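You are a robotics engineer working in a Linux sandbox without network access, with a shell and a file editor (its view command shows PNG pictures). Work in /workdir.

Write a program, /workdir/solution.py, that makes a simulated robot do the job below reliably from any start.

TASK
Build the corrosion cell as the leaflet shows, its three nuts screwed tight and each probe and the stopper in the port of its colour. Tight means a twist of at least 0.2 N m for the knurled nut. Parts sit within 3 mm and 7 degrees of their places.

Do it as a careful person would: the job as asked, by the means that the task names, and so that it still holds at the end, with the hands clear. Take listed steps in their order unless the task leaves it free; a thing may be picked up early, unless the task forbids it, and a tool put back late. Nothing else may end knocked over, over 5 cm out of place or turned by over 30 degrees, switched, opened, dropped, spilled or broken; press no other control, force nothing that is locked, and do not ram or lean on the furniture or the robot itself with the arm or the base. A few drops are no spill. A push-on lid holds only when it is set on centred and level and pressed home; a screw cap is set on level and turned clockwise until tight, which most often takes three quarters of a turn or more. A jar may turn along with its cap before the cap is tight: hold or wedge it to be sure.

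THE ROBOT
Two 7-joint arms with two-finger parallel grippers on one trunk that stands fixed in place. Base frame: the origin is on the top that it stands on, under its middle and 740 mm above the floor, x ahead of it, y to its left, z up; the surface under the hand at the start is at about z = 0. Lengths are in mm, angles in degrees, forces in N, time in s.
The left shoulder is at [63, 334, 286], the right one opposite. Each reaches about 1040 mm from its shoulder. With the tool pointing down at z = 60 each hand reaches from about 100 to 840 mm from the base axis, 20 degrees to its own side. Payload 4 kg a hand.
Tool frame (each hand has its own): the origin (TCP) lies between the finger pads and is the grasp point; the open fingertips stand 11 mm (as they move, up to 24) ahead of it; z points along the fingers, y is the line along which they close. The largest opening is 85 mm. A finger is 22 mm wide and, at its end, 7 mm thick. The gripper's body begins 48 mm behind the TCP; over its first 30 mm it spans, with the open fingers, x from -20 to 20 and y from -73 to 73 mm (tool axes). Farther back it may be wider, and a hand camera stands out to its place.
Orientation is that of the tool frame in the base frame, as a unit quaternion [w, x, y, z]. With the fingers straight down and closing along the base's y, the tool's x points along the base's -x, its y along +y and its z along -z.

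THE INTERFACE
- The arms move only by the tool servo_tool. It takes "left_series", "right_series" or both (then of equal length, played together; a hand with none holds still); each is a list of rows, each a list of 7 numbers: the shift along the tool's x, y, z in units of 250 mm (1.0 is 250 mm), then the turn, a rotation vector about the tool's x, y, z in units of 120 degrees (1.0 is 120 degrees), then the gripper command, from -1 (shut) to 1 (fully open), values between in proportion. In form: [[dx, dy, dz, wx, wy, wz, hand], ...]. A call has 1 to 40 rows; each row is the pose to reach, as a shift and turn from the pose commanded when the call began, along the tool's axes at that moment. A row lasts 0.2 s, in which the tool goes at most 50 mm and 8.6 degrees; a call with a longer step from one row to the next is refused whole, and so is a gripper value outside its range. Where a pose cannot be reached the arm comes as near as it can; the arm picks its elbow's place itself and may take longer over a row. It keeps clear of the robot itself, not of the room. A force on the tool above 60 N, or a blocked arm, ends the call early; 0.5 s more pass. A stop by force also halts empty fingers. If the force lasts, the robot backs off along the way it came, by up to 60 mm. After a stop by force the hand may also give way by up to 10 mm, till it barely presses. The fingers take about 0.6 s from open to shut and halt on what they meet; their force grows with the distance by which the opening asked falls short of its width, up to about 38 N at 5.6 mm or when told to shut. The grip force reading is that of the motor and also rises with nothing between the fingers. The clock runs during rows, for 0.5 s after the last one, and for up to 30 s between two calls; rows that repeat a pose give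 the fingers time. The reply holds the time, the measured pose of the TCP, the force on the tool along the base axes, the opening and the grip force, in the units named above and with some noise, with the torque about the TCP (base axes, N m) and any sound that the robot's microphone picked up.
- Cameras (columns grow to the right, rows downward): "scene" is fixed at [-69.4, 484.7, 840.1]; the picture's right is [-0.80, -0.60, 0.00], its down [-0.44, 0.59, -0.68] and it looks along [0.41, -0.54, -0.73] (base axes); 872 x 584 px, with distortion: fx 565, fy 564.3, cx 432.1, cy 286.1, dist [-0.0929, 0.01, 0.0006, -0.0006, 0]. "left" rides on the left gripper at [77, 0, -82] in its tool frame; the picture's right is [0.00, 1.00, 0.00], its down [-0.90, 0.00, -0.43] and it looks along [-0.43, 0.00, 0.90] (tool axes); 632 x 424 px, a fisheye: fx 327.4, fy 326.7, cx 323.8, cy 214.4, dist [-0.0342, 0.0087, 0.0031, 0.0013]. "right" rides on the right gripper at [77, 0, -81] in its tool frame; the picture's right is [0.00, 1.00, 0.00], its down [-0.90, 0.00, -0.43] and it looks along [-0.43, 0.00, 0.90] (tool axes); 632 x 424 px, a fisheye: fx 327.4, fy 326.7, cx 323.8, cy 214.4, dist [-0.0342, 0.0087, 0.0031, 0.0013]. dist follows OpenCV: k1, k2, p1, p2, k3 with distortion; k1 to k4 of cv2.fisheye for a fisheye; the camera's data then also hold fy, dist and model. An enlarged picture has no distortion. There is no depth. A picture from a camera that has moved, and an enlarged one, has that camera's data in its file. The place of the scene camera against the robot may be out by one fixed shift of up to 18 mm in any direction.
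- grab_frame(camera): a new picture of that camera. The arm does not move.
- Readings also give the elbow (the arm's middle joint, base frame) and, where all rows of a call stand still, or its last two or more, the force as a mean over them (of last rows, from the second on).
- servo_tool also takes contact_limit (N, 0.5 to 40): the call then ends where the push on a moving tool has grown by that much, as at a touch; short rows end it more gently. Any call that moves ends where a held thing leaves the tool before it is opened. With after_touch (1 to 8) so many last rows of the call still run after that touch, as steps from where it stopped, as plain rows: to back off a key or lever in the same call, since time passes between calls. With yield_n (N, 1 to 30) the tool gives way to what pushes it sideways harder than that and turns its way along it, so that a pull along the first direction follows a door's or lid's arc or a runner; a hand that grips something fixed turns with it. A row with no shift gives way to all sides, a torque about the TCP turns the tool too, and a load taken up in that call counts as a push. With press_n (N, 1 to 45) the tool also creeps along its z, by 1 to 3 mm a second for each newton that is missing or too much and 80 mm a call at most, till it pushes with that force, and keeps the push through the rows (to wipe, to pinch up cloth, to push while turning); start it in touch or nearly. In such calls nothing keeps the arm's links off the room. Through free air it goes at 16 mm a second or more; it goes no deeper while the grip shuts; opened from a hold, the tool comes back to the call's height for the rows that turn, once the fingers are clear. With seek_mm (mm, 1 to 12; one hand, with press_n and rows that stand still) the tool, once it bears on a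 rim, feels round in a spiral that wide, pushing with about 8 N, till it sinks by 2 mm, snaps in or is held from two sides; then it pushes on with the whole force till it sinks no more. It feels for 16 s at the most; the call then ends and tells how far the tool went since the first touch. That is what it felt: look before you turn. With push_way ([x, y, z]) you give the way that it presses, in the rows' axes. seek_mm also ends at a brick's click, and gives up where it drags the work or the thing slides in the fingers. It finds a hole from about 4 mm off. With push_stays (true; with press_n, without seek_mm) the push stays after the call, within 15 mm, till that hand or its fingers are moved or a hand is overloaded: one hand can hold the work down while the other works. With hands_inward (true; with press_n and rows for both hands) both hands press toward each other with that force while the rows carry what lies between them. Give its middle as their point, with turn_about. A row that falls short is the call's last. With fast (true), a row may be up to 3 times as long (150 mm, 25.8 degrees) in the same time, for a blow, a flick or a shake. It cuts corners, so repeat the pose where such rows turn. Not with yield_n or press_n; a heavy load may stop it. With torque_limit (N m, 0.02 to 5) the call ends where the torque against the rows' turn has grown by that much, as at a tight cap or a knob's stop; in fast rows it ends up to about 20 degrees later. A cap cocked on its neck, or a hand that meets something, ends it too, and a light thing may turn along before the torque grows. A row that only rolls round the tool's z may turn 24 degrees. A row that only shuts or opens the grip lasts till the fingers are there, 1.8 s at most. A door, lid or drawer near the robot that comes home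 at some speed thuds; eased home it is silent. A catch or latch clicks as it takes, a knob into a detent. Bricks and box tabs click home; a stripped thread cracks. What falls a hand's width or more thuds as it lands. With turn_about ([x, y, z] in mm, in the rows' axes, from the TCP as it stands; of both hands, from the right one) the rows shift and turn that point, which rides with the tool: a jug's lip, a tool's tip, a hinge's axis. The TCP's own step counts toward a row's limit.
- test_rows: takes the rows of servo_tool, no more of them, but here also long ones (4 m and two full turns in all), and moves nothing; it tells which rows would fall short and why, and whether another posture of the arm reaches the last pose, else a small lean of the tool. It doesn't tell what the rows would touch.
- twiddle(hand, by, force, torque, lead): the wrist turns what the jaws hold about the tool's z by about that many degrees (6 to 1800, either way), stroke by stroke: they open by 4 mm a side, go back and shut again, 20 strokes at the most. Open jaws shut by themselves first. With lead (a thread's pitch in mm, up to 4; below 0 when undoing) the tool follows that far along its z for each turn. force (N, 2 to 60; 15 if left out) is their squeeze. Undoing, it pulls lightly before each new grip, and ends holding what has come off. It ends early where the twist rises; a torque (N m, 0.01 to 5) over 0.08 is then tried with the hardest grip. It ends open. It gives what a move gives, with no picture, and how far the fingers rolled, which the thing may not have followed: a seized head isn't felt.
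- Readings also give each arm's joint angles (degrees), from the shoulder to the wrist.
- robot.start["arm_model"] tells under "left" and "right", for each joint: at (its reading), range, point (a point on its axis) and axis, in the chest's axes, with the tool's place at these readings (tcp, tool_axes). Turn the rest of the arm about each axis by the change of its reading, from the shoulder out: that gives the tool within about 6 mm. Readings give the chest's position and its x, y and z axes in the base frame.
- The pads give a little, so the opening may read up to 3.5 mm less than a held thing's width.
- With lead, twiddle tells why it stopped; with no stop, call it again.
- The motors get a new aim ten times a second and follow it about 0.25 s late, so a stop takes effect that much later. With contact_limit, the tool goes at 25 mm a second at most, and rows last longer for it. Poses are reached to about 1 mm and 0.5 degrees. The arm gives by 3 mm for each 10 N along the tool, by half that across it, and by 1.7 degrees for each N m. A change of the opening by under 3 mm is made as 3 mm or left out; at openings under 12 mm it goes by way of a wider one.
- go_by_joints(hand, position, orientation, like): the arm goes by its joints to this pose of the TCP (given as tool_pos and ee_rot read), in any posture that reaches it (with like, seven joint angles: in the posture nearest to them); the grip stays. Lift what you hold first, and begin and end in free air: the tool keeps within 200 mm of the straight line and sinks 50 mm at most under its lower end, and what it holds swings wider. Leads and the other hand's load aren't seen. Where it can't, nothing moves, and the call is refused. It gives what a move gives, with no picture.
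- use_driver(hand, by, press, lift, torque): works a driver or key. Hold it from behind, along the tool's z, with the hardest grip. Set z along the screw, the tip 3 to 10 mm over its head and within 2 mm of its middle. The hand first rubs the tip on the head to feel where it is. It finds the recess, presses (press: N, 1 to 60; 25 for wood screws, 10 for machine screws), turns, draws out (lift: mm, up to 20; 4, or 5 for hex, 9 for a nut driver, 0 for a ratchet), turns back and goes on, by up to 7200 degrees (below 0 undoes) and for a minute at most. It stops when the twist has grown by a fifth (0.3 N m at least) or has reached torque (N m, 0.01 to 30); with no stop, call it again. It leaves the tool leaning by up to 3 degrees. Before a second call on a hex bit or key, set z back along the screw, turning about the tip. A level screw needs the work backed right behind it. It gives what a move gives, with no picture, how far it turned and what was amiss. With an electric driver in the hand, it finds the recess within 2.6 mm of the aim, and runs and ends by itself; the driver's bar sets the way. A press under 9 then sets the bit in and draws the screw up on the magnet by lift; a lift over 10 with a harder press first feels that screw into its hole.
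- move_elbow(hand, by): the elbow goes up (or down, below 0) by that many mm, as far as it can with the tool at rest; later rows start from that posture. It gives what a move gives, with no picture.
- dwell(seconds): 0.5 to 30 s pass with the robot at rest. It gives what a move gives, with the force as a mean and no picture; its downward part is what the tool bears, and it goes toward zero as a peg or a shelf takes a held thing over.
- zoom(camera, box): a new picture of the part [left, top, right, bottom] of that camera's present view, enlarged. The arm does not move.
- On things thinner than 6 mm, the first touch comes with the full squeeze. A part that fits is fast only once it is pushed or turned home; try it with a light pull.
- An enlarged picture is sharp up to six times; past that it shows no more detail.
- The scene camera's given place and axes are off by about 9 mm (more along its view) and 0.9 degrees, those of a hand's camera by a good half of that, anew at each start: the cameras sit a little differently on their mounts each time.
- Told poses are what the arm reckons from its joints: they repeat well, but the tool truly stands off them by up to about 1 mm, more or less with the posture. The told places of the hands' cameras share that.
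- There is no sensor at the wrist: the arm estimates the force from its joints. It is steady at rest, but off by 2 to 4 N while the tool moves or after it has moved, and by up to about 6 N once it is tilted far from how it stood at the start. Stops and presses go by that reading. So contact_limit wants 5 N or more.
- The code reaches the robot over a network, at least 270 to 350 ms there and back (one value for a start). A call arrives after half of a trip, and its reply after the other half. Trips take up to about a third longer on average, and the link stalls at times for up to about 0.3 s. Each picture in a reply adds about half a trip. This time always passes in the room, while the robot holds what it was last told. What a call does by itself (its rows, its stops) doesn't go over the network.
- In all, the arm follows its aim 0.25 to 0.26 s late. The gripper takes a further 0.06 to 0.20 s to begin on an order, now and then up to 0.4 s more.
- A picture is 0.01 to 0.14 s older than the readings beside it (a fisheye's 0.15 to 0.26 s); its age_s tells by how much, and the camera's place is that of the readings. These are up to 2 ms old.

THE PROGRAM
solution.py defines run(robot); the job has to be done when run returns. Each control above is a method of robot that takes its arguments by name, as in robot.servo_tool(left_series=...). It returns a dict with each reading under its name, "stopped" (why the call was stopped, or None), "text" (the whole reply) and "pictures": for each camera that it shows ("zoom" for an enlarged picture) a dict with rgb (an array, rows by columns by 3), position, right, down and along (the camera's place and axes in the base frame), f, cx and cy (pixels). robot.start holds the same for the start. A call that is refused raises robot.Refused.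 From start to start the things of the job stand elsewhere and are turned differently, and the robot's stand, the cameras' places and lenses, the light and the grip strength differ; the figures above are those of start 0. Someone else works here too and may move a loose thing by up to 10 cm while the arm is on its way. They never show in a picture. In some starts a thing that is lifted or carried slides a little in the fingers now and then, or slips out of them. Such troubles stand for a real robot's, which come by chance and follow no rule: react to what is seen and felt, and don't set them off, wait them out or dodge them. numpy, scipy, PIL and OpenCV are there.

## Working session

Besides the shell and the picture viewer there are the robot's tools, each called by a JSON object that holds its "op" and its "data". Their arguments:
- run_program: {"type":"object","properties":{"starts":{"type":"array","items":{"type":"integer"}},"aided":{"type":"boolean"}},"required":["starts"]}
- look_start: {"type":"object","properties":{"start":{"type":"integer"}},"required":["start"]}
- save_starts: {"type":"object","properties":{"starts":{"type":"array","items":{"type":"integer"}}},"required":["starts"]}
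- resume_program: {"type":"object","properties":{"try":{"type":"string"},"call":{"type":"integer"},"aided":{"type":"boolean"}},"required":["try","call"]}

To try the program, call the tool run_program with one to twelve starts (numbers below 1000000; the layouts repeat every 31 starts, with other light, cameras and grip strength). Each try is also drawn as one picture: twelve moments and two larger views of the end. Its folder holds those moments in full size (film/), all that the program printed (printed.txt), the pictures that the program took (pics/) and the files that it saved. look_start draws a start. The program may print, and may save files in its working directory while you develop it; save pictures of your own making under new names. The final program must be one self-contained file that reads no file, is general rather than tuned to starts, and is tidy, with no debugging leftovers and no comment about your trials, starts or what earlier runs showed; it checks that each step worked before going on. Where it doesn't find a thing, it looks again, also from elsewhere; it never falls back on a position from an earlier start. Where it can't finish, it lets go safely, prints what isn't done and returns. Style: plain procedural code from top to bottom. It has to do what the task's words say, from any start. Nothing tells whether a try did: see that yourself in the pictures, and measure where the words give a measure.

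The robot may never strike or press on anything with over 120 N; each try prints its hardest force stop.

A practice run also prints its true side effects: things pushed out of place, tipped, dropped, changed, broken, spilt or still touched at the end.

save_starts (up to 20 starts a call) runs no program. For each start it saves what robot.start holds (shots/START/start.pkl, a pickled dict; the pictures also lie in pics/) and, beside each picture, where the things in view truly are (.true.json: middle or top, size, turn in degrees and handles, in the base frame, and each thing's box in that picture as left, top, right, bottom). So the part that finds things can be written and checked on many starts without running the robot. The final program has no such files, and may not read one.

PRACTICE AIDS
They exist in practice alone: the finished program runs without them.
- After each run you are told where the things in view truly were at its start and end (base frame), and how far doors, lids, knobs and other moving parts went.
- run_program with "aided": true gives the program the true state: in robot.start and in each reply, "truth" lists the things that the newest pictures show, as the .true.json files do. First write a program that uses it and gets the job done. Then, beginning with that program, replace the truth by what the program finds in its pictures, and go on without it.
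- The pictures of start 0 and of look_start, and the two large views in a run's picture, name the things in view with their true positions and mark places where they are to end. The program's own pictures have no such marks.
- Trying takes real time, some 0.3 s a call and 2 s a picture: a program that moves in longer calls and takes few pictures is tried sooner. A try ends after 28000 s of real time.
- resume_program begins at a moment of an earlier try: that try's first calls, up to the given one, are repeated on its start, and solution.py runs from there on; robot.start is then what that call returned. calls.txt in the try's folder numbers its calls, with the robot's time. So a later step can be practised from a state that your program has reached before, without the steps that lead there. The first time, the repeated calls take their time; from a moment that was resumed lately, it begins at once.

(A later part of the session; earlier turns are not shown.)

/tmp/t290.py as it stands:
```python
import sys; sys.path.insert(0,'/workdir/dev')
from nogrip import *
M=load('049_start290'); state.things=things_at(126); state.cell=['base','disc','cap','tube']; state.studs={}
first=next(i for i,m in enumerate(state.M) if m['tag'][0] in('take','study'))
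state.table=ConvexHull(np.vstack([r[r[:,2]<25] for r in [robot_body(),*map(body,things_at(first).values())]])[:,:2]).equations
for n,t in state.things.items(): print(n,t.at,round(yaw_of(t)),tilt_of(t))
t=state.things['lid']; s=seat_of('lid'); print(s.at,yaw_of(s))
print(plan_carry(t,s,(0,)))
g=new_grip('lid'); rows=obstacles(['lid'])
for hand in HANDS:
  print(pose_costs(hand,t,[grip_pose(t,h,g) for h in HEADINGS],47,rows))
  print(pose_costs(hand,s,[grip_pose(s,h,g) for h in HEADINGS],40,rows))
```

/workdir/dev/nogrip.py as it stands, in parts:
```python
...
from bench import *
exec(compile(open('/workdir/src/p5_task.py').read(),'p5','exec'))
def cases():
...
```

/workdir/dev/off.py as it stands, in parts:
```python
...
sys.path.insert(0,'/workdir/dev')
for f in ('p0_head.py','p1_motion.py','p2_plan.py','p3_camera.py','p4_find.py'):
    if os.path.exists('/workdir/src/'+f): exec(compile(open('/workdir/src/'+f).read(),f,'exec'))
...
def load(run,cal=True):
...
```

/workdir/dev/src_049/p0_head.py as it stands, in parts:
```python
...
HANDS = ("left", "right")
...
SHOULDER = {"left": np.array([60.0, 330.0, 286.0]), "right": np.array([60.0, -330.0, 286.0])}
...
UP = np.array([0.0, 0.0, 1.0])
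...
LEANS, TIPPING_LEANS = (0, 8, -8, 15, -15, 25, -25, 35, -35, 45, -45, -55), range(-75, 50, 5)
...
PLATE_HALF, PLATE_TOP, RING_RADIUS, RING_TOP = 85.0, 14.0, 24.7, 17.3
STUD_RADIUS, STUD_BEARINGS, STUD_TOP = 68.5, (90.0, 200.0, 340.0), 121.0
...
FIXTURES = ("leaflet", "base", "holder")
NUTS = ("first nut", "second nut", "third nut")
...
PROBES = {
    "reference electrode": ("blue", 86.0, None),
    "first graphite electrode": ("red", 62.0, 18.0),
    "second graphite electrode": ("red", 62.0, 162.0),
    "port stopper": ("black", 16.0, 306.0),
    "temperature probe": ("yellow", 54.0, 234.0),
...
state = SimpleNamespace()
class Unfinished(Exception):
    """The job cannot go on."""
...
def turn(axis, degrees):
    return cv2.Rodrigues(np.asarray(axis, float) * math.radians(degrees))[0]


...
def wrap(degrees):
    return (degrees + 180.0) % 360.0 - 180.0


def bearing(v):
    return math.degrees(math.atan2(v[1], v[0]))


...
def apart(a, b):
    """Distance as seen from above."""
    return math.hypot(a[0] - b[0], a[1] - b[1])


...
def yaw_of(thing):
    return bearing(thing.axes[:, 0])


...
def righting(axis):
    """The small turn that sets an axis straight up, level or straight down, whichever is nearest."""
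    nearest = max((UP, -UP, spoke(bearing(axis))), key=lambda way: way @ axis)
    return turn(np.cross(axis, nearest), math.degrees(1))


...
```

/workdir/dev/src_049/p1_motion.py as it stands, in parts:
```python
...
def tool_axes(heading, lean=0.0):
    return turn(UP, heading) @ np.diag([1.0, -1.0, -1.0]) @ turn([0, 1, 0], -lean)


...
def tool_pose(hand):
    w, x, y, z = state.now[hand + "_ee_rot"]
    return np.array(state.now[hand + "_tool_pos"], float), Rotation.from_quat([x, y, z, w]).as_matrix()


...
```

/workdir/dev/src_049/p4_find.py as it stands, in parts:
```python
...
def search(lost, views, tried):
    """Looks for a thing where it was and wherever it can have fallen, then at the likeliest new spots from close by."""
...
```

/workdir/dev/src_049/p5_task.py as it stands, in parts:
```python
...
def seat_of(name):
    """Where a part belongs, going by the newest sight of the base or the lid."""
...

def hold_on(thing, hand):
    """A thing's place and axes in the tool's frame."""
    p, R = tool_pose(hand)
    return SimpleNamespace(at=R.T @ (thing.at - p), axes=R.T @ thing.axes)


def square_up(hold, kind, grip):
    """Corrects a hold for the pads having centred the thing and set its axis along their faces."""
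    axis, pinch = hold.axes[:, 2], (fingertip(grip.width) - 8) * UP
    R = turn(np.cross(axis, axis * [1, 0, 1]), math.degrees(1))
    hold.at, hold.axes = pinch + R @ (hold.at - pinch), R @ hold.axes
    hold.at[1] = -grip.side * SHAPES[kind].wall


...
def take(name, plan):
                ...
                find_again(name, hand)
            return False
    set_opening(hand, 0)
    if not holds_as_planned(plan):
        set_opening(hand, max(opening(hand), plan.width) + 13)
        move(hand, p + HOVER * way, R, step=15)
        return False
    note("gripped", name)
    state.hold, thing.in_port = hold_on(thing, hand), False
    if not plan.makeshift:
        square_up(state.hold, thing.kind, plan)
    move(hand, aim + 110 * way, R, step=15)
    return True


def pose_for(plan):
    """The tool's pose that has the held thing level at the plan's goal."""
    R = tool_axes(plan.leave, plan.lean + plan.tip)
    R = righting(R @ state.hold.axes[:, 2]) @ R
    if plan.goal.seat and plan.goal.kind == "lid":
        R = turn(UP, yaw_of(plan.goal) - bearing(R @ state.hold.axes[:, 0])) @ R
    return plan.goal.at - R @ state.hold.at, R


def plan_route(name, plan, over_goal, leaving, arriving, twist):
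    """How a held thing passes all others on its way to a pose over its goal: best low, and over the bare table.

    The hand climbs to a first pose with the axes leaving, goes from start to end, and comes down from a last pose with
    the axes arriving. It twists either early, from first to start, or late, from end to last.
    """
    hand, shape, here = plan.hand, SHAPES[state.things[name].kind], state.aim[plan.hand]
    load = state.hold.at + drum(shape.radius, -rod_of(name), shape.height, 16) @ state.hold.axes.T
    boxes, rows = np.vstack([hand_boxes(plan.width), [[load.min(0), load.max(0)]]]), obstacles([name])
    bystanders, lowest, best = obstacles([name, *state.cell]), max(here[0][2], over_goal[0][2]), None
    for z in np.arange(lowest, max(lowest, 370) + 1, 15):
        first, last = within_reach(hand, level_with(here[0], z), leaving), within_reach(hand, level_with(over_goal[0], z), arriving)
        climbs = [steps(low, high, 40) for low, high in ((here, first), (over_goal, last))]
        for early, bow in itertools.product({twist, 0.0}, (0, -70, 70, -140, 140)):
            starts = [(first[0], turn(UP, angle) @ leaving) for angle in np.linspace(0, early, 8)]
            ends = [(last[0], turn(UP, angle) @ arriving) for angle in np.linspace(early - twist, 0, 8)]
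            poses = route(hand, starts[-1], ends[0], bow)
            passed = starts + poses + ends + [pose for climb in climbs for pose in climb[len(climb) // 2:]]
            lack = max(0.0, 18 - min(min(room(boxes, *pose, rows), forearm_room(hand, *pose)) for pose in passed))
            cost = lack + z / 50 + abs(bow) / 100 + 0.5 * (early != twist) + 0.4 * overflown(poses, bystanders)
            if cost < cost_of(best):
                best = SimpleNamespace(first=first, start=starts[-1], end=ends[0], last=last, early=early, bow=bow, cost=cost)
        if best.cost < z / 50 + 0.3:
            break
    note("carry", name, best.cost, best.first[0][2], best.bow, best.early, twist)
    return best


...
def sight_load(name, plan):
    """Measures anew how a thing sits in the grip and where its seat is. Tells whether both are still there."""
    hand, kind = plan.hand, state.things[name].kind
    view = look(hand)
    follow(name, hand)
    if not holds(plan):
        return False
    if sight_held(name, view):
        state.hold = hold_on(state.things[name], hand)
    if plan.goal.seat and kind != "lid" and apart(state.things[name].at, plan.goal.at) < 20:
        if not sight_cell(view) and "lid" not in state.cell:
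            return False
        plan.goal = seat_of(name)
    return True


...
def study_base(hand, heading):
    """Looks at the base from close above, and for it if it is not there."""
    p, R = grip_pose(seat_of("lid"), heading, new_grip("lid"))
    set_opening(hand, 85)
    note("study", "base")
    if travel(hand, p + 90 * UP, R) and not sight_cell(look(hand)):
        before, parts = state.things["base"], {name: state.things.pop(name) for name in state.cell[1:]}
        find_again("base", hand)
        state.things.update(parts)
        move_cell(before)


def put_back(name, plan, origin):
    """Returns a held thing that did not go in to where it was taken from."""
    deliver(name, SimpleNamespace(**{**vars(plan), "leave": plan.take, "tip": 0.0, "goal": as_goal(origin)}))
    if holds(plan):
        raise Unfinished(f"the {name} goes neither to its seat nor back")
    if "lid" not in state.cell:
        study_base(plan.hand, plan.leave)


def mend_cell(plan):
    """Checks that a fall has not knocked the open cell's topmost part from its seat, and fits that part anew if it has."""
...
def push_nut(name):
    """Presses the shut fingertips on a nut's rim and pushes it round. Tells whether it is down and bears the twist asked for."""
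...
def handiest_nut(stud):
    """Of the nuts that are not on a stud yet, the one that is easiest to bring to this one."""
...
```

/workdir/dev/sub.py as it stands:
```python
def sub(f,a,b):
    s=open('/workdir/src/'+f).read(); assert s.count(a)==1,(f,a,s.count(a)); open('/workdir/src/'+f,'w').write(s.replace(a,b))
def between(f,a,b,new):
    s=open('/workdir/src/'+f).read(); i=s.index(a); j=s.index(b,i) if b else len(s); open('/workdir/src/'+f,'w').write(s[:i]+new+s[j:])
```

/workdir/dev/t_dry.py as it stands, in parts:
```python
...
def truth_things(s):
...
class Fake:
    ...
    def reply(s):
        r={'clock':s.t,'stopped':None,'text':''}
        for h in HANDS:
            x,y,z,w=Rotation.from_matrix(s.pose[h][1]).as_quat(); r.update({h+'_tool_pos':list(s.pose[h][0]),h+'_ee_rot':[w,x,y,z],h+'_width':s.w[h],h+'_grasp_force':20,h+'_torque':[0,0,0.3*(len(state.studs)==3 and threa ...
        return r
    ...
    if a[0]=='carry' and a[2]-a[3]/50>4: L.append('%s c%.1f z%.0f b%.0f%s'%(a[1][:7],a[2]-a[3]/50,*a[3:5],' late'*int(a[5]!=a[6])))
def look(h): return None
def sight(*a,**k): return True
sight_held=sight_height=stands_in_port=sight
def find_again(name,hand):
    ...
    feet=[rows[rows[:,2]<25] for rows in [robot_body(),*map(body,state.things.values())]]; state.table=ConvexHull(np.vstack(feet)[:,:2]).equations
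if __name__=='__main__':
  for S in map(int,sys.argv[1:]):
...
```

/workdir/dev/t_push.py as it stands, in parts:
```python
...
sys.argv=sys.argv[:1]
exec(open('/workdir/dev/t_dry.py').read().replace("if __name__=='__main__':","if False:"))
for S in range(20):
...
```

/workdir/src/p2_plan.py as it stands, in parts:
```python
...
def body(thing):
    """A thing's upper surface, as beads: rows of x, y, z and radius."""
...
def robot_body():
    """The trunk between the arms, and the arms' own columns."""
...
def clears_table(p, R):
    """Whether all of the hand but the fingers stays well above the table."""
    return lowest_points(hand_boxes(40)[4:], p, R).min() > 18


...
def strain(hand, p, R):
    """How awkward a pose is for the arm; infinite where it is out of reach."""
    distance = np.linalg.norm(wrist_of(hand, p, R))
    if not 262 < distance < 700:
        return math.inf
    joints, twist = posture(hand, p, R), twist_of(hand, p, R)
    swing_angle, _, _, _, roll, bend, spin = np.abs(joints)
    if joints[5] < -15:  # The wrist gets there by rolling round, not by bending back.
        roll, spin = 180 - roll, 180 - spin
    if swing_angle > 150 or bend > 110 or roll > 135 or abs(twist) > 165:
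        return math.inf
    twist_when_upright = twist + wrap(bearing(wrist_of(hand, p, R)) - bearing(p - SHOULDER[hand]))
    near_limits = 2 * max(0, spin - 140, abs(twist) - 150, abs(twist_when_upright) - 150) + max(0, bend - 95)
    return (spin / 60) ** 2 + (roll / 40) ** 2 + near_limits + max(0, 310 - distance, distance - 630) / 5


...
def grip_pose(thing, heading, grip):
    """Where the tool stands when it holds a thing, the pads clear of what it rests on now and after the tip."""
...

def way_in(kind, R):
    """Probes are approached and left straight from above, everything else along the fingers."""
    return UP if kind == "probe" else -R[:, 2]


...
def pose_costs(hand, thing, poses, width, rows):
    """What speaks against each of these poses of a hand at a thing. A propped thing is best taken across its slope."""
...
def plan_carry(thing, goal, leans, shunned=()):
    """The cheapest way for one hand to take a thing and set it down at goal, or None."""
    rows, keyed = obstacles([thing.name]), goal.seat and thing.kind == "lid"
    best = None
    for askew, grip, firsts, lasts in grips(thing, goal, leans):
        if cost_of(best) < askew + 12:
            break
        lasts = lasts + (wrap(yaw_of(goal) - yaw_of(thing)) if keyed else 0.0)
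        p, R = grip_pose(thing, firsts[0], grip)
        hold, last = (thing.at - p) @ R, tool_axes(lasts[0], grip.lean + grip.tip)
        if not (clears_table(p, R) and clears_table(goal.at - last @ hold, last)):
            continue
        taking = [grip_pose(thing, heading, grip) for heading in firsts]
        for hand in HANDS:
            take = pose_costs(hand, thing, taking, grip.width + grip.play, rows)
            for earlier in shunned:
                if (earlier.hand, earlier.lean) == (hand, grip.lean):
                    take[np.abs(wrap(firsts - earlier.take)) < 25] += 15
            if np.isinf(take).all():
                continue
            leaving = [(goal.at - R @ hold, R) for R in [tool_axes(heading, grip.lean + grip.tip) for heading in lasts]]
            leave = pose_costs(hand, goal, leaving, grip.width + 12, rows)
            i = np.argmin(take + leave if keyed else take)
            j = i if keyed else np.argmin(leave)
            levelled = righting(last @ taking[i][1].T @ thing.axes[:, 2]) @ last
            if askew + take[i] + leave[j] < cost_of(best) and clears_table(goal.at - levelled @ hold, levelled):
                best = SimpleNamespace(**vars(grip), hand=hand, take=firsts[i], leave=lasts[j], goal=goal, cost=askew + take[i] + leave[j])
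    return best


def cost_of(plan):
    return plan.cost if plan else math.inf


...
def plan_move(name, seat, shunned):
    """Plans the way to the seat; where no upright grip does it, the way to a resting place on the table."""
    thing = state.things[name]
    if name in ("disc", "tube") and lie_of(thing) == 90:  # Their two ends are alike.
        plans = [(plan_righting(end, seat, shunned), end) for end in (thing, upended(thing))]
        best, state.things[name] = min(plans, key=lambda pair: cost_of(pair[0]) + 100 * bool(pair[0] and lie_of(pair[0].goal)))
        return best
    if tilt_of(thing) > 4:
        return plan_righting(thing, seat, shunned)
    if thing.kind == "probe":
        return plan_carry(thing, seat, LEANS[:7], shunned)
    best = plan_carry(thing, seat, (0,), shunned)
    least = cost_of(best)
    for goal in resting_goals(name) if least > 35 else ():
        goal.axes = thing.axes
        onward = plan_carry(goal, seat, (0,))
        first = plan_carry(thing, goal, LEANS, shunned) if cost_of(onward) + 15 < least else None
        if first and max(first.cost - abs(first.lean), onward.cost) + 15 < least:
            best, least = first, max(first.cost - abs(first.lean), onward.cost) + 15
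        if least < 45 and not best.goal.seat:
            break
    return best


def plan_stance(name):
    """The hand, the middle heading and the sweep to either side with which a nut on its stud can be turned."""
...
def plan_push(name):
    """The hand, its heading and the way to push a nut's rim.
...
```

View /workdir/pics/m.png

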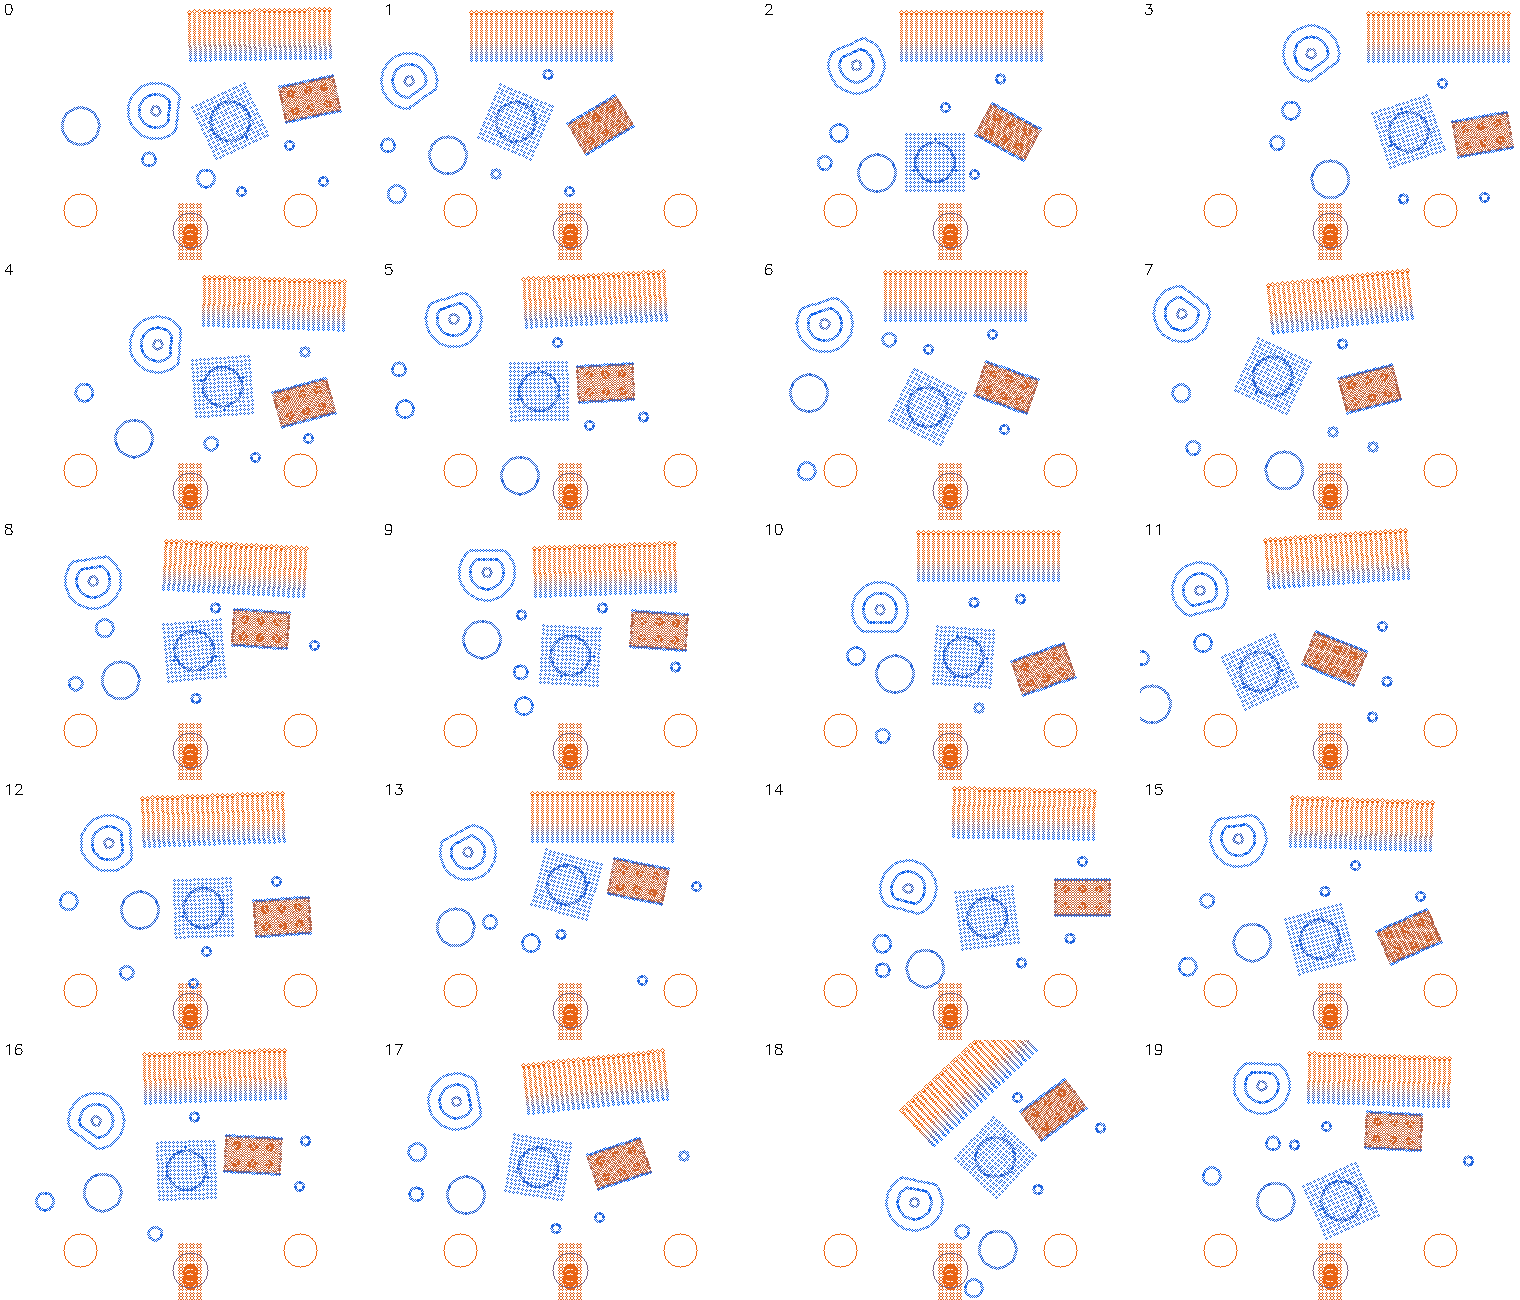

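```bash
cd /workdir; export OMP_NUM_THREADS=1; cat > dev/t_synth.py <<'E'
# planner-only run on perturbed layouts
import sys; A=sys.argv[1:]
exec(open('/workdir/dev/t_dry.py').read().split("if __name__")[0])
import copy
BASE={S:truth_things(S) for S in range(20)}
def foot(t):
    r=body(t); return r if t.kind!='leaflet' else r[r[:,2]<60]
def gap(a,b): return (np.hypot(a[:,None,0]-b[:,0],a[:,None,1]-b[:,1])-a[:,None,3]-b[:,3]).min()
def synth(seed):
    rng=np.random.default_rng(seed)
    while True:
        S=rng.integers(20); T=copy.deepcopy(BASE[S]); b=T['base'].at.copy()
        goal=np.array([np.clip(b[0]+rng.uniform(-30,30),195,385),rng.uniform(-250,230),0]); 
        if abs(goal[1]-b[1])>150: continue
        R=turn(UP,rng.uniform(-40,45) if rng.random()<0.15 and S!=18 else rng.uniform(-4,4))
        for n,t in T.items(): t.at=goal+R@(t.at-b); t.axes=R@t.axes
        for n in('base','lid'): T[n].axes=turn(UP,rng.uniform(0,360))
        rb=robot_body(); rb=rb[rb[:,2]<100]; ok=True
        for n in ['leaflet','base','holder','lid','tube','cap','disc',*NUTS]:
            others=lambda:np.vstack([rb]+[foot(T[m]) for m in ['leaflet','base','holder','lid','tube','cap','disc',*NUTS] if m!=n])
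            if n in FIXTURES:
                if gap(foot(T[n]),rb)>12 and all(gap(foot(T[n]),foot(T[m]))>12 for m in FIXTURES if m!=n): continue
                ok=False; break
            a0=T[n].at.copy(); o=others()
            for k in range(30):
                T[n].at=a0+[*rng.uniform(-1,1,2)*(20+2*k),0]
                near=min(apart(T[n].at,SHOULDER[h]) for h in HANDS)
                if gap(foot(T[n]),o)>(18 if n=='lid' else 22) and near<560 and abs(T[n].at[1])<580 and T[n].at[0]>-60 and near>95: break
            else: ok=False; break
        if ok: return S,T
def plan_all(T):
    state.things=T; state.cell=['base']; state.studs={}; out=[]
    feet=[rows[rows[:,2]<25] for rows in [robot_body(),*map(body,T.values())]]; state.table=ConvexHull(np.vstack(feet)[:,:2]).equations
    def part(name):
        for k in range(4):
            p=plan_move(name,seat_of(name),())
            if not p: raise Unfinished('NO GRIP '+name+' at %d,%d'%tuple(T[name].at[:2]))
            if p.cost>45 or not p.goal.seat or (p.lean and name not in PROBES): out.append('%s:%s%s%.0f'%(name[:8].replace(' ','_'),p.hand[0],'' if p.goal.seat else '>',p.cost)+('L%d'%p.lean if p.lean else ''))
            T[name].at=p.goal.at.copy(); T[name].axes=turn(UP,p.leave-p.take)@T[name].axes
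            if p.goal.seat: state.cell.append(name); return
        raise Unfinished('LOOP '+name)
    try:
        for n in('disc','cap','tube','lid'): part(n)
        for stud in STUD_BEARINGS:
            n=handiest_nut(stud); state.studs[n]=stud; part(n); s=plan_stance(n); T[n].at=T[n].at-6*UP
            if s.sweep<70: out.append('sweep%d'%s.sweep)
        for n in NUTS:
            c=plan_push(n).cost
            if c>30: out.append('push%d'%c)
        for n in PROBES: part(n)
    except Unfinished as e: out.append('FAIL '+str(e))
    return out
if __name__=='__main__':
    for seed in (range(int(A[0]),int(A[1])) if len(A)==2 else map(int,A[0].split(','))):
        t0=time.time(); S,T=synth(seed); b=T['base'].at.copy(); out=plan_all(T)
        print(seed,'L%d base %d,%d %.0fs'%(S,*b[:2],time.time()-t0),' '.join(out),flush=True)
E
(timeout 560 python3 dev/t_synth.py 0 100 > /tmp/s0.txt 2>&1 &) ; timeout 560 python3 dev/t_synth.py 100 200 > /tmp/s1.txt 2>&1; sleep 2; cat /tmp/s0.txt /tmp/s1.txt | cut -c1-220
```

```text
0 L12 base 312,100 2s disc:r>26L15
1 L10 base 305,-100 2s 
2 L4 base 313,-177 4s second_n:l>19L8 third_nu:r>50L35
3 L1 base 303,102 3s disc:l>14L8 cap:l>29L15
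4 L2 base 232,-15 2s 
5 L17 base 307,74 3s disc:l>37L25 first_nu:l>17L8
6 L19 base 195,-150 2s cap:r>3 sweep50
7 L12 base 289,-105 3s first_nu:l>17L8
8 L14 base 306,-97 2s second_n:l>19L-8
9 L19 base 220,-106 2s 
10 L15 base 195,147 3s disc:l>5 cap:l>20L15 sweep50
11 L12 base 316,-4 5s first_nu:r>23L15
12 L12 base 332,-159 1s 
13 L17 base 329,139 2s 
14 L16 base 320,57 2s cap:l>20L8
15 L17 base 309,-10 2s disc:r>20L-8
16 L0 base 337,-175 3s second_n:l>20L-8 third_nu:r>24L15
17 L4 base 297,-77 41s third_nu:r>143L-45
18 L7 base 315,215 2s disc:l>46L25
19 L8 base 271,-100 2s 
20 L6 base 247,-63 4s cap:r>23L8 third_nu:l>31L-15
21 L6 base 255,90 2s cap:l>41L35
22 L2 base 224,151 3s disc:l>25L15 cap:l>16L8
23 L0 base 334,-188 3s third_nu:r>13L8 first_nu:l>19L8
24 L6 base 235,124 4s cap:l>35L25 tube:l>26L15
25 L10 base 249,-146 3s second_g:l57L-25 port_sto:r50L25
26 L9 base 295,140 2s cap:r>22L8
27 L0 base 314,-191 3s first_nu:l>20L8 third_nu:r>22L15 second_n:l>23L-8
28 L13 base 385,117 2s 
29 L0 base 310,-200 4s second_n:l>21L-8 first_nu:l>27L8 third_nu:r>29L25
30 L3 base 284,-197 4s second_n:r>4 third_nu:l>16L8 first_nu:r>43L35
31 L10 base 253,72 99s disc:r>32L15 cap:l>29L15 FAIL NO GRIP first nut at 114,10
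32 L17 base 279,176 2s disc:l>12L8
33 L17 base 312,185 2s 
34 L0 base 335,-17 4s first_nu:l>17L8 third_nu:l>19L8
35 L17 base 279,29 5s disc:r>28L-8 second_n:r>17L8 first_nu:l>26L8
36 L7 base 334,179 3s disc:l>45L35 cap:l>14L8
37 L3 base 304,-216 3s first_nu:r>35L25
38 L0 base 322,-17 2s 
39 L10 base 267,28 62s disc:r>18L8 cap:r>21L-8 first_nu:l70
40 L11 base 246,202 3s disc:l>19L8 cap:l>21L15 tube:l>32L25
41 L6 base 239,48 2s cap:l>42L35
42 L1 base 320,162 4s cap:l>19L8 third_nu:l>24L8
43 L13 base 385,31 2s 
44 L2 base 195,75 4s disc:l>36L25 cap:r>25L-8
45 L15 base 225,3 3s cap:l>42L35
46 L10 base 253,-119 4s first_nu:l>17L-8
47 L7 base 323,161 3s disc:l>47L35 cap:l>15L8
48 L7 base 342,120 3s disc:r>45L25 cap:l>25L8
49 L0 base 331,-61 3s third_nu:l>35L15
50 L15 base 232,12 3s cap:l>37L25
51 L17 base 326,101 2s disc:l>16L8
52 L19 base 212,0 2s cap:l>29L15
53 L15 base 225,-91 3s cap:r>15L8
54 L4 base 314,-208 3s second_n:l>25L8 third_nu:r>30L15
55 L19 base 230,-145 2s 
56 L7 base 312,220 2s disc:l>40L25
57 L1 base 322,153 4s cap:l>22L15 third_nu:l>20L8
58 L10 base 301,-133 2s disc:r>15L8
59 L12 base 276,-80 4s cap:l>16L8 first_nu:l>19L8
60 L3 base 266,-223 4s disc:r>3 third_nu:l>25L15 first_nu:r>39L35
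61 L8 base 314,72 3s disc:l>27L15
62 L4 base 292,-102 29s third_nu:r>141L-45
63 L13 base 368,-111 3s second_n:r>45L35
64 L11 base 238,83 2s disc:l>46L35
65 L1 base 295,203 11s cap:l>18L8 tube:l>27L15 third_nu:r>16L8 first_nu:r>47L-25
66 L18 base 349,-214 2s second_n:l>19
67 L3 base 278,-244 4s disc:r>3 third_nu:l>24L15 first_nu:r>32L25
68 L9 base 303,73 2s 
69 L1 base 325,165 5s cap:l>20L8 third_nu:l>22L15
70 L12 base 319,-95 2s 
71 L19 base 209,115 2s 
72 L19 base 195,-138 3s cap:r>25L15
73 L16 base 287,-121 3s disc:r>20L8 second_n:r>26L15
74 L17 base 318,21 2s disc:r>24L-8
75 L13 base 355,68 2s 
76 L11 base 264,77 3s third_nu:l>19L8
77 L15 base 202,-97 3s cap:r>20L8
78 L14 base 301,-1 3s disc:r>34L15 first_nu:r>16L8
79 L18 base 330,-200 1s 
80 L14 base 279,-230 5s disc:r>16L8 third_nu:l>32L8 second_n:r>37L25
81 L1 base 306,187 6s cap:l>20L8 tube:l>27L15 third_nu:l>22L15 first_nu:r>35L15
82 L14 base 298,-145 2s second_n:l>30L-15
83 L9 base 306,-54 3s third_nu:l>27L-8
84 L13 base 385,109 2s disc:l>20L8
85 L0 base 321,-88 2s third_nu:l>35L15
86 L19 base 195,45 2s cap:l>18L8
87 L12 base 323,-167 1s 
88 L10 base 291,80 3s disc:r>23L15 cap:l>17L8
89 L17 base 324,100 2s disc:l>27L15
90 L6 base 226,151 2s disc:l>5 cap:l>28L15
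91 L2 base 195,151 3s disc:l>22L15 cap:l>13
92 L12 base 276,55 3s disc:r>27L-15 second_n:r>19L8
93 L19 base 210,-29 2s cap:l>16L8
94 L4 base 282,-91 3s disc:l>20L8 third_nu:r>47L35
95 L8 base 322,-141 2s 
96 L10 base 297,-161 2s 
97 L2 base 198,0 2s 
98 L18 base 325,-208 1s 
99 L19 base 211,-4 2s cap:l>20L8
100 L17 base 312,109 2s disc:l>17L8
101 L6 base 240,126 2s cap:l>30L25
102 L12 base 329,21 5s disc:r>18L8 first_nu:l>21L8
103 L6 base 270,161 5s third_nu:r>23L8
104 L14 base 288,-146 3s third_nu:l>21L8 second_n:l>32L8
105 L12 base 306,-59 4s cap:r>18L-8 first_nu:l>21L15
106 L4 base 299,-157 4s second_n:l>19L8 third_nu:r>50L35
107 L12 base 335,-169 2s 
108 L0 base 333,-193 3s first_nu:l>18L8 second_n:l>20L-8 third_nu:r>26L15
109 L11 base 255,110 3s tube:l>24L15 third_nu:l>20L8
110 L11 base 235,92 3s tube:r>34L-15 third_nu:l>24L15
111 L9 base 263,-7 2s 
112 L9 base 271,96 2s 
113 L0 base 325,-168 3s disc:r>16L8 first_nu:l>18L8
114 L3 base 274,-97 45s third_nu:l>21L15 FAIL NO GRIP first nut at 152,-301
115 L12 base 312,11 4s disc:r>19L8 first_nu:r>24L15
116 L2 base 195,12 2s 
117 L2 base 195,39 2s disc:r>28L-15
118 L6 base 257,46 3s cap:l>39L35
119 L19 base 195,113 3s cap:l>17L8
120 L17 base 317,27 6s disc:r>27L-8 first_nu:l>21L15
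121 L5 base 283,145 2s 
122 L16 base 281,144 2s disc:r>20L8
123 L0 base 299,-144 3s third_nu:r>42L35
124 L17 base 325,215 2s 
125 L9 base 282,-62 38s third_nu:l>89L-8
126 L0 base 354,-190 1s 
127 L10 base 261,-106 2s 
128 L14 base 275,-41 14s disc:r>102L25 second_n:l>18L8
129 L11 base 219,181 3s disc:l>8 cap:l>15L8 tube:l>24L15 second_n:l>3
130 L14 base 251,-103 6s disc:r>28L8 third_nu:l>23L15 second_n:l>27L8
131 L7 base 362,206 3s disc:l>46L35
132 L17 base 326,107 2s disc:l>17L8
133 L10 base 279,-76 2s 
134 L15 base 212,11 3s cap:l>40L35
135 L10 base 308,-142 2s 
136 L2 base 195,151 4s disc:l>29L25 cap:l>16L8
137 L9 base 269,-45 3s third_nu:l>27L-8
138 L12 base 323,19 6s disc:r>26L15 first_nu:r>27L15
139 L1 base 346,114 4s third_nu:r>22L15
140 L12 base 313,89 2s disc:r>29L15
141 L14 base 257,9 2s disc:r>27L15
142 L8 base 281,-128 47s second_n:l>51L-25
143 L14 base 253,-156 35s third_nu:l>49L-25 second_n:l>92L-45
144 L9 base 300,-25 2s 
145 L0 base 321,-113 3s third_nu:r>44L35
146 L17 base 300,-46 2s 
147 L1 base 340,53 3s disc:l>21L15 cap:l>42L35
148 L1 base 326,104 5s disc:l>15L8 cap:l>31L25 third_nu:r>26L8
149 L11 base 234,226 1s disc:l>3 cap:l>8 FAIL NO GRIP lid at 497,413
150 L4 base 329,-198 5s second_n:l>17L8 third_nu:r>52L35
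151 L9 base 294,-23 2s 
152 L4 base 312,10 6s cap:l>20L8 third_nu:l>50L35
153 L6 base 228,-56 6s cap:r>21L8 third_nu:l>40L-25
154 L11 base 216,185 4s disc:l>9 cap:l>19L8 second_n:l>4 sweep30
155 L2 base 222,-76 2s 
156 L8 base 323,102 3s disc:l>18L8
157 L0 base 347,-60 3s third_nu:l>27L8
158 L8 base 314,35 3s disc:l>36L25
159 L2 base 200,-30 2s 
160 L18 base 317,-123 3s disc:r>19L8 cap:l>25L8
161 L19 base 221,-135 2s cap:r>9
162 L14 base 248,-244 5s disc:r>18L8 second_n:r>39L25 third_nu:r>48L35
163 L8 base 269,22 94s disc:l>40L25 FAIL NO GRIP first nut at 139,18
164 L18 base 340,-234 2s second_n:l>21L-8
165 L11 base 239,120 3s tube:l>35L25 third_nu:l>15L8
166 L19 base 235,-24 2s cap:l>21L8
167 L15 base 220,25 3s disc:l>13L8 cap:l>41L35
168 L7 base 361,135 89s disc:l>15L8 third_nu:l>142L-55
169 L9 base 300,7 2s 
170 L15 base 239,162 2s disc:l>3 cap:l>13L8
171 L15 base 227,10 2s cap:l>41L35
172 L6 base 274,32 2s cap:l>44L35
```

```bash
cd /workdir; export OMP_NUM_THREADS=1; cat dev/sub.py; python3 - <<'E'
import pickle,glob,numpy as np
for s in range(0,20,2):
    d=pickle.load(open(f'/workdir/shots/{s}/start.pkl','rb'))
    m=d['arm_model']; c=np.array(d['chest position'])
    J=m['left']['joints'] if 'joints' in m['left'] else m['left']
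    if s==0: print(str(m['left'])[:900])
E
```

```text
def sub(f,a,b):
    s=open('/workdir/src/'+f).read(); assert s.count(a)==1,(f,a,s.count(a)); open('/workdir/src/'+f,'w').write(s.replace(a,b))
def between(f,a,b,new):
    s=open('/workdir/src/'+f).read(); i=s.index(a); j=s.index(b,i) if b else len(s); open('/workdir/src/'+f,'w').write(s[:i]+new+s[j:])
{'at': [35.45, 29.42, -6.92, 49.27, 3.45, 101.39, 139.15], 'range': [[-175.0, 175.0], [-126.0, 126.0], [-175.0, 175.0], [2.0, 145.0], [-175.0, 175.0], [-117.0, 117.0], [-175.0, 175.0]], 'point': [[60.0, 330.0, -128.3], [63.1, 334.4, 0.0], [151.0, 279.6, 183.3], [231.0, 214.9, 366.9], [381.4, 76.7, 408.7], [459.9, 8.8, 429.8], [459.9, 8.5, 262.3]], 'axis': [[0.0, 0.0, -1.0], [0.58, 0.8146, 0.0], [0.4002, -0.2849, 0.871], [0.6612, 0.7479, -0.0592], [0.742, -0.6403, 0.1989], [0.6533, 0.7571, -0.0001], [0.0009, -0.001, -1.0]], 'slides': [False, False, False, False, False, False, False], 'tcp': [460.1, 8.3, 120.3], 'tool_axes': [[-1.0, -0.0011, -0.0009], [-0.0011, 1.0, -0.001], [0.0009, -0.001, -1.0]]}
```

```bash
cd /workdir; export OMP_NUM_THREADS=1; python3 - <<'E'
import sys; sys.path.insert(0,'dev')
from sub import *
sub('p2_plan.py',"if not 262 < distance < 700:","if not 258 < distance < 700:")
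sub('p2_plan.py','''        if least < 45 and not best.goal.seat:
            break
    return best
''','''        if least < 45 and not best.goal.seat:
            break
    return best or plan_carry(thing, seat, LEANS[:5], shunned)
''')
between('p2_plan.py',"        p, R = grip_pose(thing, firsts[0], grip)\n","    return best\n\n\ndef cost_of",'''        taking = [grip_pose(thing, heading, grip) for heading in firsts]
        for hand in HANDS if clears_table(*taking[0]) else ():
            take = pose_costs(hand, thing, taking, grip.width + grip.play, rows)
            for earlier in shunned:
                if (earlier.hand, earlier.lean) == (hand, grip.lean):
                    take[np.abs(wrap(firsts - earlier.take)) < 25] += 15
            hold = hold_on(thing, *taking[np.argmin(take)])
            leaving = [pose_at(goal, hold, heading, grip) for heading in lasts]
            if np.isinf(take).all() or not clears_table(*leaving[0]):
                continue
            leave = pose_costs(hand, goal, leaving, grip.width + 12, rows)
            i = np.argmin(take + leave if keyed else take)
            j = i if keyed else np.argmin(leave)
            if askew + take[i] + leave[j] < cost_of(best):
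                best = SimpleNamespace(**vars(grip), hand=hand, take=firsts[i], leave=lasts[j], goal=goal, cost=askew + take[i] + leave[j])
''')
sub('p2_plan.py','''def way_in(kind, R):''','''def hold_on(thing, p, R):
    """A thing's place and axes in the tool's frame."""
    return SimpleNamespace(at=R.T @ (thing.at - p), axes=R.T @ thing.axes)


def pose_at(goal, hold, heading, grip):
    """The tool's pose that has a held thing level at its goal, and the lid's front to the front."""
    R = tool_axes(heading, grip.lean + grip.tip)
    R = righting(R @ hold.axes[:, 2]) @ R
    return goal.at - R @ hold.at, R


def way_in(kind, R):'''.replace(", and the lid's front to the front",""))
between('p5_task.py','def hold_on(thing, hand):','def square_up','')
sub('p5_task.py','hold_on(thing, hand), False','hold_on(thing, *tool_pose(hand)), False')
sub('p5_task.py','hold_on(state.things[name], hand)','hold_on(state.things[name], *tool_pose(hand))')
between('p5_task.py','def pose_for(plan):','def plan_route','''def pose_for(plan):
    """The tool's pose that has the held thing at the plan's goal, the lid with its front to the base's front."""
    _, R = pose_at(plan.goal, state.hold, plan.leave, plan)
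    if plan.goal.seat and plan.goal.kind == "lid":
        R = turn(UP, yaw_of(plan.goal) - bearing(R @ state.hold.axes[:, 0])) @ R
    return plan.goal.at - R @ state.hold.at, R


''')
sub('p5_task.py','''    """Looks at the base from close above, and for it if it is not there."""
''','''    """Looks at the base from close above, and for it if it is not there, unless the lid hides it."""
    if apart(state.things["lid"].at, state.things["base"].at) < PLATE_HALF:
        return
''')
sub('p5_task.py','''    if "lid" not in state.cell:
        study_base(plan.hand, plan.leave)


def mend''','''    study_base(plan.hand, plan.leave)


def mend''')
E
sed -n '/^def plan_carry/,/^def cost_of/p' src/p2_plan.py; python3 /tmp/t290.py | tail -8 | cut -c1-300 | grep -a namespace; timeout 500 python3 dev/t_synth.py 149,150,151,0,2,6,10,25,40,129,154
```

```text
def plan_carry(thing, goal, leans, shunned=()):
    """The cheapest way for one hand to take a thing and set it down at goal, or None."""
    rows, keyed = obstacles([thing.name]), goal.seat and thing.kind == "lid"
    best = None
    for askew, grip, firsts, lasts in grips(thing, goal, leans):
        if cost_of(best) < askew + 12:
            break
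        lasts = lasts + (wrap(yaw_of(goal) - yaw_of(thing)) if keyed else 0.0)
        taking = [grip_pose(thing, heading, grip) for heading in firsts]
        for hand in HANDS if clears_table(*taking[0]) else ():
            take = pose_costs(hand, thing, taking, grip.width + grip.play, rows)
            for earlier in shunned:
                if (earlier.hand, earlier.lean) == (hand, grip.lean):
                    take[np.abs(wrap(firsts - earlier.take)) < 25] += 15
            hold = hold_on(thing, *taking[np.argmin(take)])
            leaving = [pose_at(goal, hold, heading, grip) for heading in lasts]
            if np.isinf(take).all() or not clears_table(*leaving[0]):
                continue
            leave = pose_costs(hand, goal, leaving, grip.width + 12, rows)
            i = np.argmin(take + leave if keyed else take)
            j = i if keyed else np.argmin(leave)
            if askew + take[i] + leave[j] < cost_of(best):
                best = SimpleNamespace(**vars(grip), hand=hand, take=firsts[i], leave=lasts[j], goal=goal, cost=askew + take[i] + leave[j])
    return best


def cost_of(plan):
149 L11 base 234,226 3s disc:l>3 cap:l>8 lid:l56L8 second_n:l>3 FAIL no hand can turn the second nut
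150 L4 base 329,-198 5s second_n:l>17L8 third_nu:r>52L35
151 L9 base 294,-23 2s 
0 L12 base 312,100 2s disc:r>26L15
2 L4 base 313,-177 4s second_n:l>19L8 third_nu:r>50L35
6 L19 base 195,-150 2s cap:r>3 sweep50
10 L15 base 195,147 2s disc:l>5 cap:l>21L8 sweep50
25 L10 base 249,-146 2s port_sto:r50L25
40 L11 base 246,202 3s disc:l>19L8 cap:l>21L15 tube:l>32L25
129 L11 base 219,181 3s disc:l>8 cap:l>16 tube:l>24L15 second_n:l>3
154 L11 base 216,185 3s disc:l>9 cap:l>19L8 second_n:l>4 sweep30
```

```bash
cd /workdir; export OMP_NUM_THREADS=1; python3 - <<'E'
import sys; sys.path.insert(0,'dev')
from sub import *
sub('p2_plan.py','''            hold = hold_on(thing, *taking[np.argmin(take)])
            leaving = [pose_at(goal, hold, heading, grip) for heading in lasts]
            if np.isinf(take).all() or not clears_table(*leaving[0]):
                continue
            leave = pose_costs(hand, goal, leaving, grip.width + 12, rows)
''','''            hold = hold_on(thing, *taking[np.argmin(take)])
            if np.isinf(take).all() or not clears_table(*pose_at(goal, hold, lasts[0], grip)):
                continue
            leave = pose_costs(hand, goal, [pose_at(goal, hold, heading, grip) for heading in lasts], grip.width + 12, rows)
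''')
E
python3 /tmp/t290.py | grep -a -A1 namespace | cut -c1-200; python3 dev/bench.py | head -1 | cut -c1-300; (timeout 500 python3 dev/nogrip.py > /tmp/ng.txt 2>&1 &); timeout 500 python3 dev/t_dry.py 0 1 2 3 4 5 6 7 8 9 10 11 12 13 14 15 16 17 18 19 | cut -c1-330; cat /tmp/ng.txt
```

```text
namespace(lean=0, tip=0.0, side=1, aside=0.0, width=27.3, play=20.0, makeshift=False, hand='left', take=np.float64(-10.0), leave=np.float64(2.3503615734129255), goal=namespace(name='lid', kind='lid', 
       [-0.91,  0.4 ,  0.  ],
434 Counter({('nut', True): 94, ('cap', True): 74, ('tube', True): 67, ('disc', True): 62, ('lid', True): 50, ('nut', False): 20, ('graphite electrode', True): 14, ('reference electrode', True): 13, ('temperature probe', True): 13, ('port stopper', True): 13, ('gas tube', True): 5, ('temperature proTraceback (most recent call last):
  File "/workdir/dev/t_dry.py", line 53, in <module>
    try: run(r)
         ~~~^^^
  File "p5_task.py", line 446, in run
  File "p5_task.py", line 413, in fit_nuts
  File "p5_task.py", line 373, in push_nut
KeyError: 'left_wrist_force'
```

```bash
cd /workdir; export OMP_NUM_THREADS=1; python3 - <<'E'
s=open('/workdir/dev/t_dry.py').read()
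s=s.replace("h+'_grasp_force':20,","h+'_grasp_force':20,h+'_wrist_force':[0,0,0],").replace("def look(h): return None","def look(h): return None\n_push=push_nut\ndef push_nut(n): _push(n); return True")
open('/workdir/dev/t_dry.py','w').write(s)
E
timeout 550 python3 dev/t_dry.py 0 1 2 3 4 5 6 7 8 9 10 11 12 13 14 15 16 17 18 19 | cut -c1-330; cat /tmp/ng.txt
```

```text
0 10s cpu, 1126s 424 calls <third n r 35 -40 42> 
1 10s cpu, 1114s 426 calls <cap l 15 80 24>|cap c6.4 z162 b0|<third n l 15 0 22> 
2 10s cpu, 1135s 439 calls <disc r -15 120 26>|<cap l 8 0 17>|<third n l 8 -100 14> 
3 9s cpu, 1134s 431 calls <third n l 8 30 18>|<first n r 25 -70 35>|<port st r 8 -50 26> 
4 42s cpu, 1106s 418 calls <third n r -55 90 159>|third n c7.2 z224 b0|<second  r 8 -20 26>|<port st l -8 -100 21>|<gas tub l -15 -80 27> {('travel', 400, -10, 70, 180), ('take', 340, -20, 50, -180), ('carry', 390, -10, 80, 170), ('travel', 380, -10, 70, 170), ('take', 330, -20, 50, -180), ('take', 390, -10, 70, 180), ('carry', 
5 6s cpu, 1069s 410 calls <cap l 8 40 16> 
6 6s cpu, 1067s 409 calls <cap l 35 90 43>|cap c4.6 z161 b140 
7 6s cpu, 1084s 413 calls <disc l 35 50 48> 
8 8s cpu, 1074s 406 calls disc c11.3 z153 b-70 late 
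9 7s cpu, 1053s 399 calls  
10 9s cpu, 1094s 417 calls <disc r 8 -140 16>|<second  r 8 -20 28>|<tempera r 8 0 19> 
11 9s cpu, 1231s 475 calls  
12 11s cpu, 1111s 421 calls <first n l 25 -20 38>|<second  r 8 -30 25> 
13 9s cpu, 1108s 419 calls <second  l 8 40 18> 
14 8s cpu, 1110s 425 calls <third n l 8 0 15>|<second  l -8 -150 34> 
15 8s cpu, 1110s 420 calls <cap l 35 50 39> 
16 7s cpu, 1085s 414 calls <cap l 15 40 27> 
17 8s cpu, 1116s 428 calls <disc l 8 40 21>|<first n l 8 -20 21> 
18 7s cpu, 1128s 432 calls <disc r 15 10 24>|<cap l 15 -110 29> 
19 6s cpu, 1084s 412 calls <cap l 8 10 19> 
0 020_start124 reference electrode [ 489. -292.    8.] 90 None 18s
1 020_start124 port stopper [ 341. -295.   13.] 92 None 25s
2 020_start126 reference electrode [ 24. -57.  10.] 88 plan 2s
3 020_start126 port stopper [524. -53.  26.] 105 None 26s
4 020_start129 reference electrode [285.  -9.  11.] 87 None 72s
5 020_start129 first graphite electrode [357.  -2.  10.] 85 plan 10s
6 020_start129 port stopper [353. -34.  10.] 81 None 44s
7 020_start132 first graphite electrode [ 429. -124.   11.] 85 plan 8s
```

```bash
cd /workdir; export OMP_NUM_THREADS=1; for d in $(ls runs); do s=${d##*start}; if [ $((s%31)) = 4 ] && [ -f runs/$d/log.txt ]; then echo == $d; grep -a "plan .* nut" runs/$d/log.txt | sed -e 's/goal=.*seat=/seat=/' | cut -c1-200; fi; done; sed -e 's#/workdir/src/#/workdir/dev/src_046/#' dev/t_dry.py > /tmp/t_dry46.py; python3 /tmp/t_dry46.py 4 | cut -c1-200; cat /tmp/ng.txt | tail -n +9
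```

```text
== 014_start4
## 434 605 plan first nut {hand=right lean=0 side=1 take=40.00 leave=50.00 seat=True} cost=6.33}
## 589 859 plan third nut {hand=left lean=0 side=1 take=40.00 leave=-60.00 seat=True} cost=16.57}
## 778 1172 plan second nut {hand=right lean=-55 side=1 take=90.00 leave=50.00 seat=False} cost=150.67}
## 858 1258 plan second nut {hand=left lean=0 side=1 take=-20.00 leave=-50.00 seat=True} cost=5.28}
== 019_start97
## 437 567 plan first nut {lean=0 tip=0.00 side=1 skew=0 width=26.50 hand=right take=40.00 leave=50.00 seat=True} cost=6.26}
## 600 788 plan second nut {lean=0 tip=0.00 side=1 skew=0 width=26.50 hand=left take=40.00 leave=-60.00 seat=True} cost=16.34}
## 785 1054 plan third nut {lean=-55 tip=0.00 side=1 skew=0 width=26.50 hand=right take=90.00 leave=-40.00 seat=False} cost=158.87}
## 861 1114 plan third nut {lean=0 tip=0.00 side=1 skew=0 width=26.50 hand=left take=-30.00 leave=-50.00 seat=True} cost=5.21}
== 021_start159
== 025_start159
## 433 578 plan first nut {lean=0 tip=0.00 side=1 width=26.50 play=20.00 makeshift=False hand=right take=40.00 leave=50.00 seat=True} cost=6.23}
## 594 810 plan third nut {lean=0 tip=0.00 side=1 width=26.50 play=20.00 makeshift=False hand=left take=40.00 leave=-60.00 seat=True} cost=16.58}
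## 770 1099 plan second nut {lean=-55 tip=0.00 side=1 width=26.50 play=20.00 makeshift=False hand=right take=90.00 leave=-40.00 seat=False} cost=157.52}
## 851 1167 plan second nut {lean=0 tip=0.00 side=1 width=26.50 play=20.00 makeshift=False hand=right take=40.00 leave=40.00 seat=True} cost=5.25}
## 959 1242 plan second nut {lean=0 tip=0.00 side=1 width=26.50 play=20.00 makeshift=False hand=right take=50.00 leave=40.00 seat=True} cost=5.25}
== 045_start221
4 22s cpu, 1106s 418 calls <third n r -55 90 159>|third n c7.2 z224 b0|<second  r 8 -20 26>|<port st l -8 -100 21>|<gas tub l -15 -80 27> {('take', 330, -20, 50, -180), ('travel', 400, -10, 70, 180), 
8 020_start134 reference electrode [ 352. -115.   26.] 77 None 10s
9 020_start134 port stopper [ 527. -104.    9.] 92 None 24s
```

```bash
cd /workdir; export OMP_NUM_THREADS=1; pkill -f nogrip.py; cat > dev/t_jit.py <<'E'
import sys; B=sys.argv[1:]; sys.argv=sys.argv[:1]
exec(open('/workdir/dev/t_synth.py').read().split("if __name__")[0].replace('.split("if __name__")','.split("if __na"+"me__")')) if False else None
s=open('/workdir/dev/t_synth.py').read(); exec(s[:s.rindex("if __name__")])
for S in map(int,B[1:]):
    res=[]
    for k in range(int(B[0])):
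        rng=np.random.default_rng(k); T=copy.deepcopy(BASE[S]); h=rng.normal(0,1.5,2)
        for n,t in T.items(): t.at[:2]+=h if n in PROBES or n=='holder' else rng.normal(0,1.5,2)
        res.append(' '.join(o for o in plan_all(T) if 'FAIL' in o or 'sweep' in o or 'push' in o or int(re.search(r'\d+',o)[0])>45))
    print(S,res,flush=True)
E
(timeout 560 python3 dev/t_jit.py 8 4 0 1 2 3 > /tmp/j0.txt 2>&1 &) ; timeout 560 python3 dev/t_jit.py 8 5 6 7 8 9 10 11 12 13 14 15 16 17 18 19 > /tmp/j1.txt 2>&1; cat /tmp/j0.txt /tmp/j1.txt | cut -c1-400
```

```text
4 ['third_nu:r>156L-55', 'third_nu:r>157L-55', 'third_nu:r>160L-55', 'third_nu:r>156L-55', 'third_nu:r>159L-55', 'third_nu:r>163L-55', 'third_nu:r>159L-55', 'third_nu:r>155L-55']
0 ['', '', '', '', '', '', '', '']
1 ['', '', '', '', '', '', '', '']
5 ['', '', '', '', '', '', '', '']
6 ['', '', '', '', '', '', '', '']
7 ['disc:l>48L35', 'disc:l>48L35', 'disc:l>47L35', 'disc:l>48L35', 'disc:l>48L35', 'disc:l>48L35', 'disc:l>47L35', 'disc:l>49L35']
8 ['', '', '', '', '', '', '', '']
9 ['', '', '', '', '', '', '', '']
10 ['', '', '', '', '', '', '', '']
11 ['sweep30', 'sweep30', 'sweep30', 'sweep30', 'sweep30', 'sweep30', 'sweep30', 'sweep30']
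12 ['', '', '', '', '', '', '', '']
13 ['', '', '', '', '', '', '', '']
14 ['', '', '', '', '', '', '', '']
15 ['', '', '', '', '', '', '', '']
16 ['', '', '', '', '', '', '', '']
17 ['', '', '', '', '', '', '', '']
18 ['', '', '', '', '', '', '', '']
19 ['', '', '', '', '', '', '', '']
```

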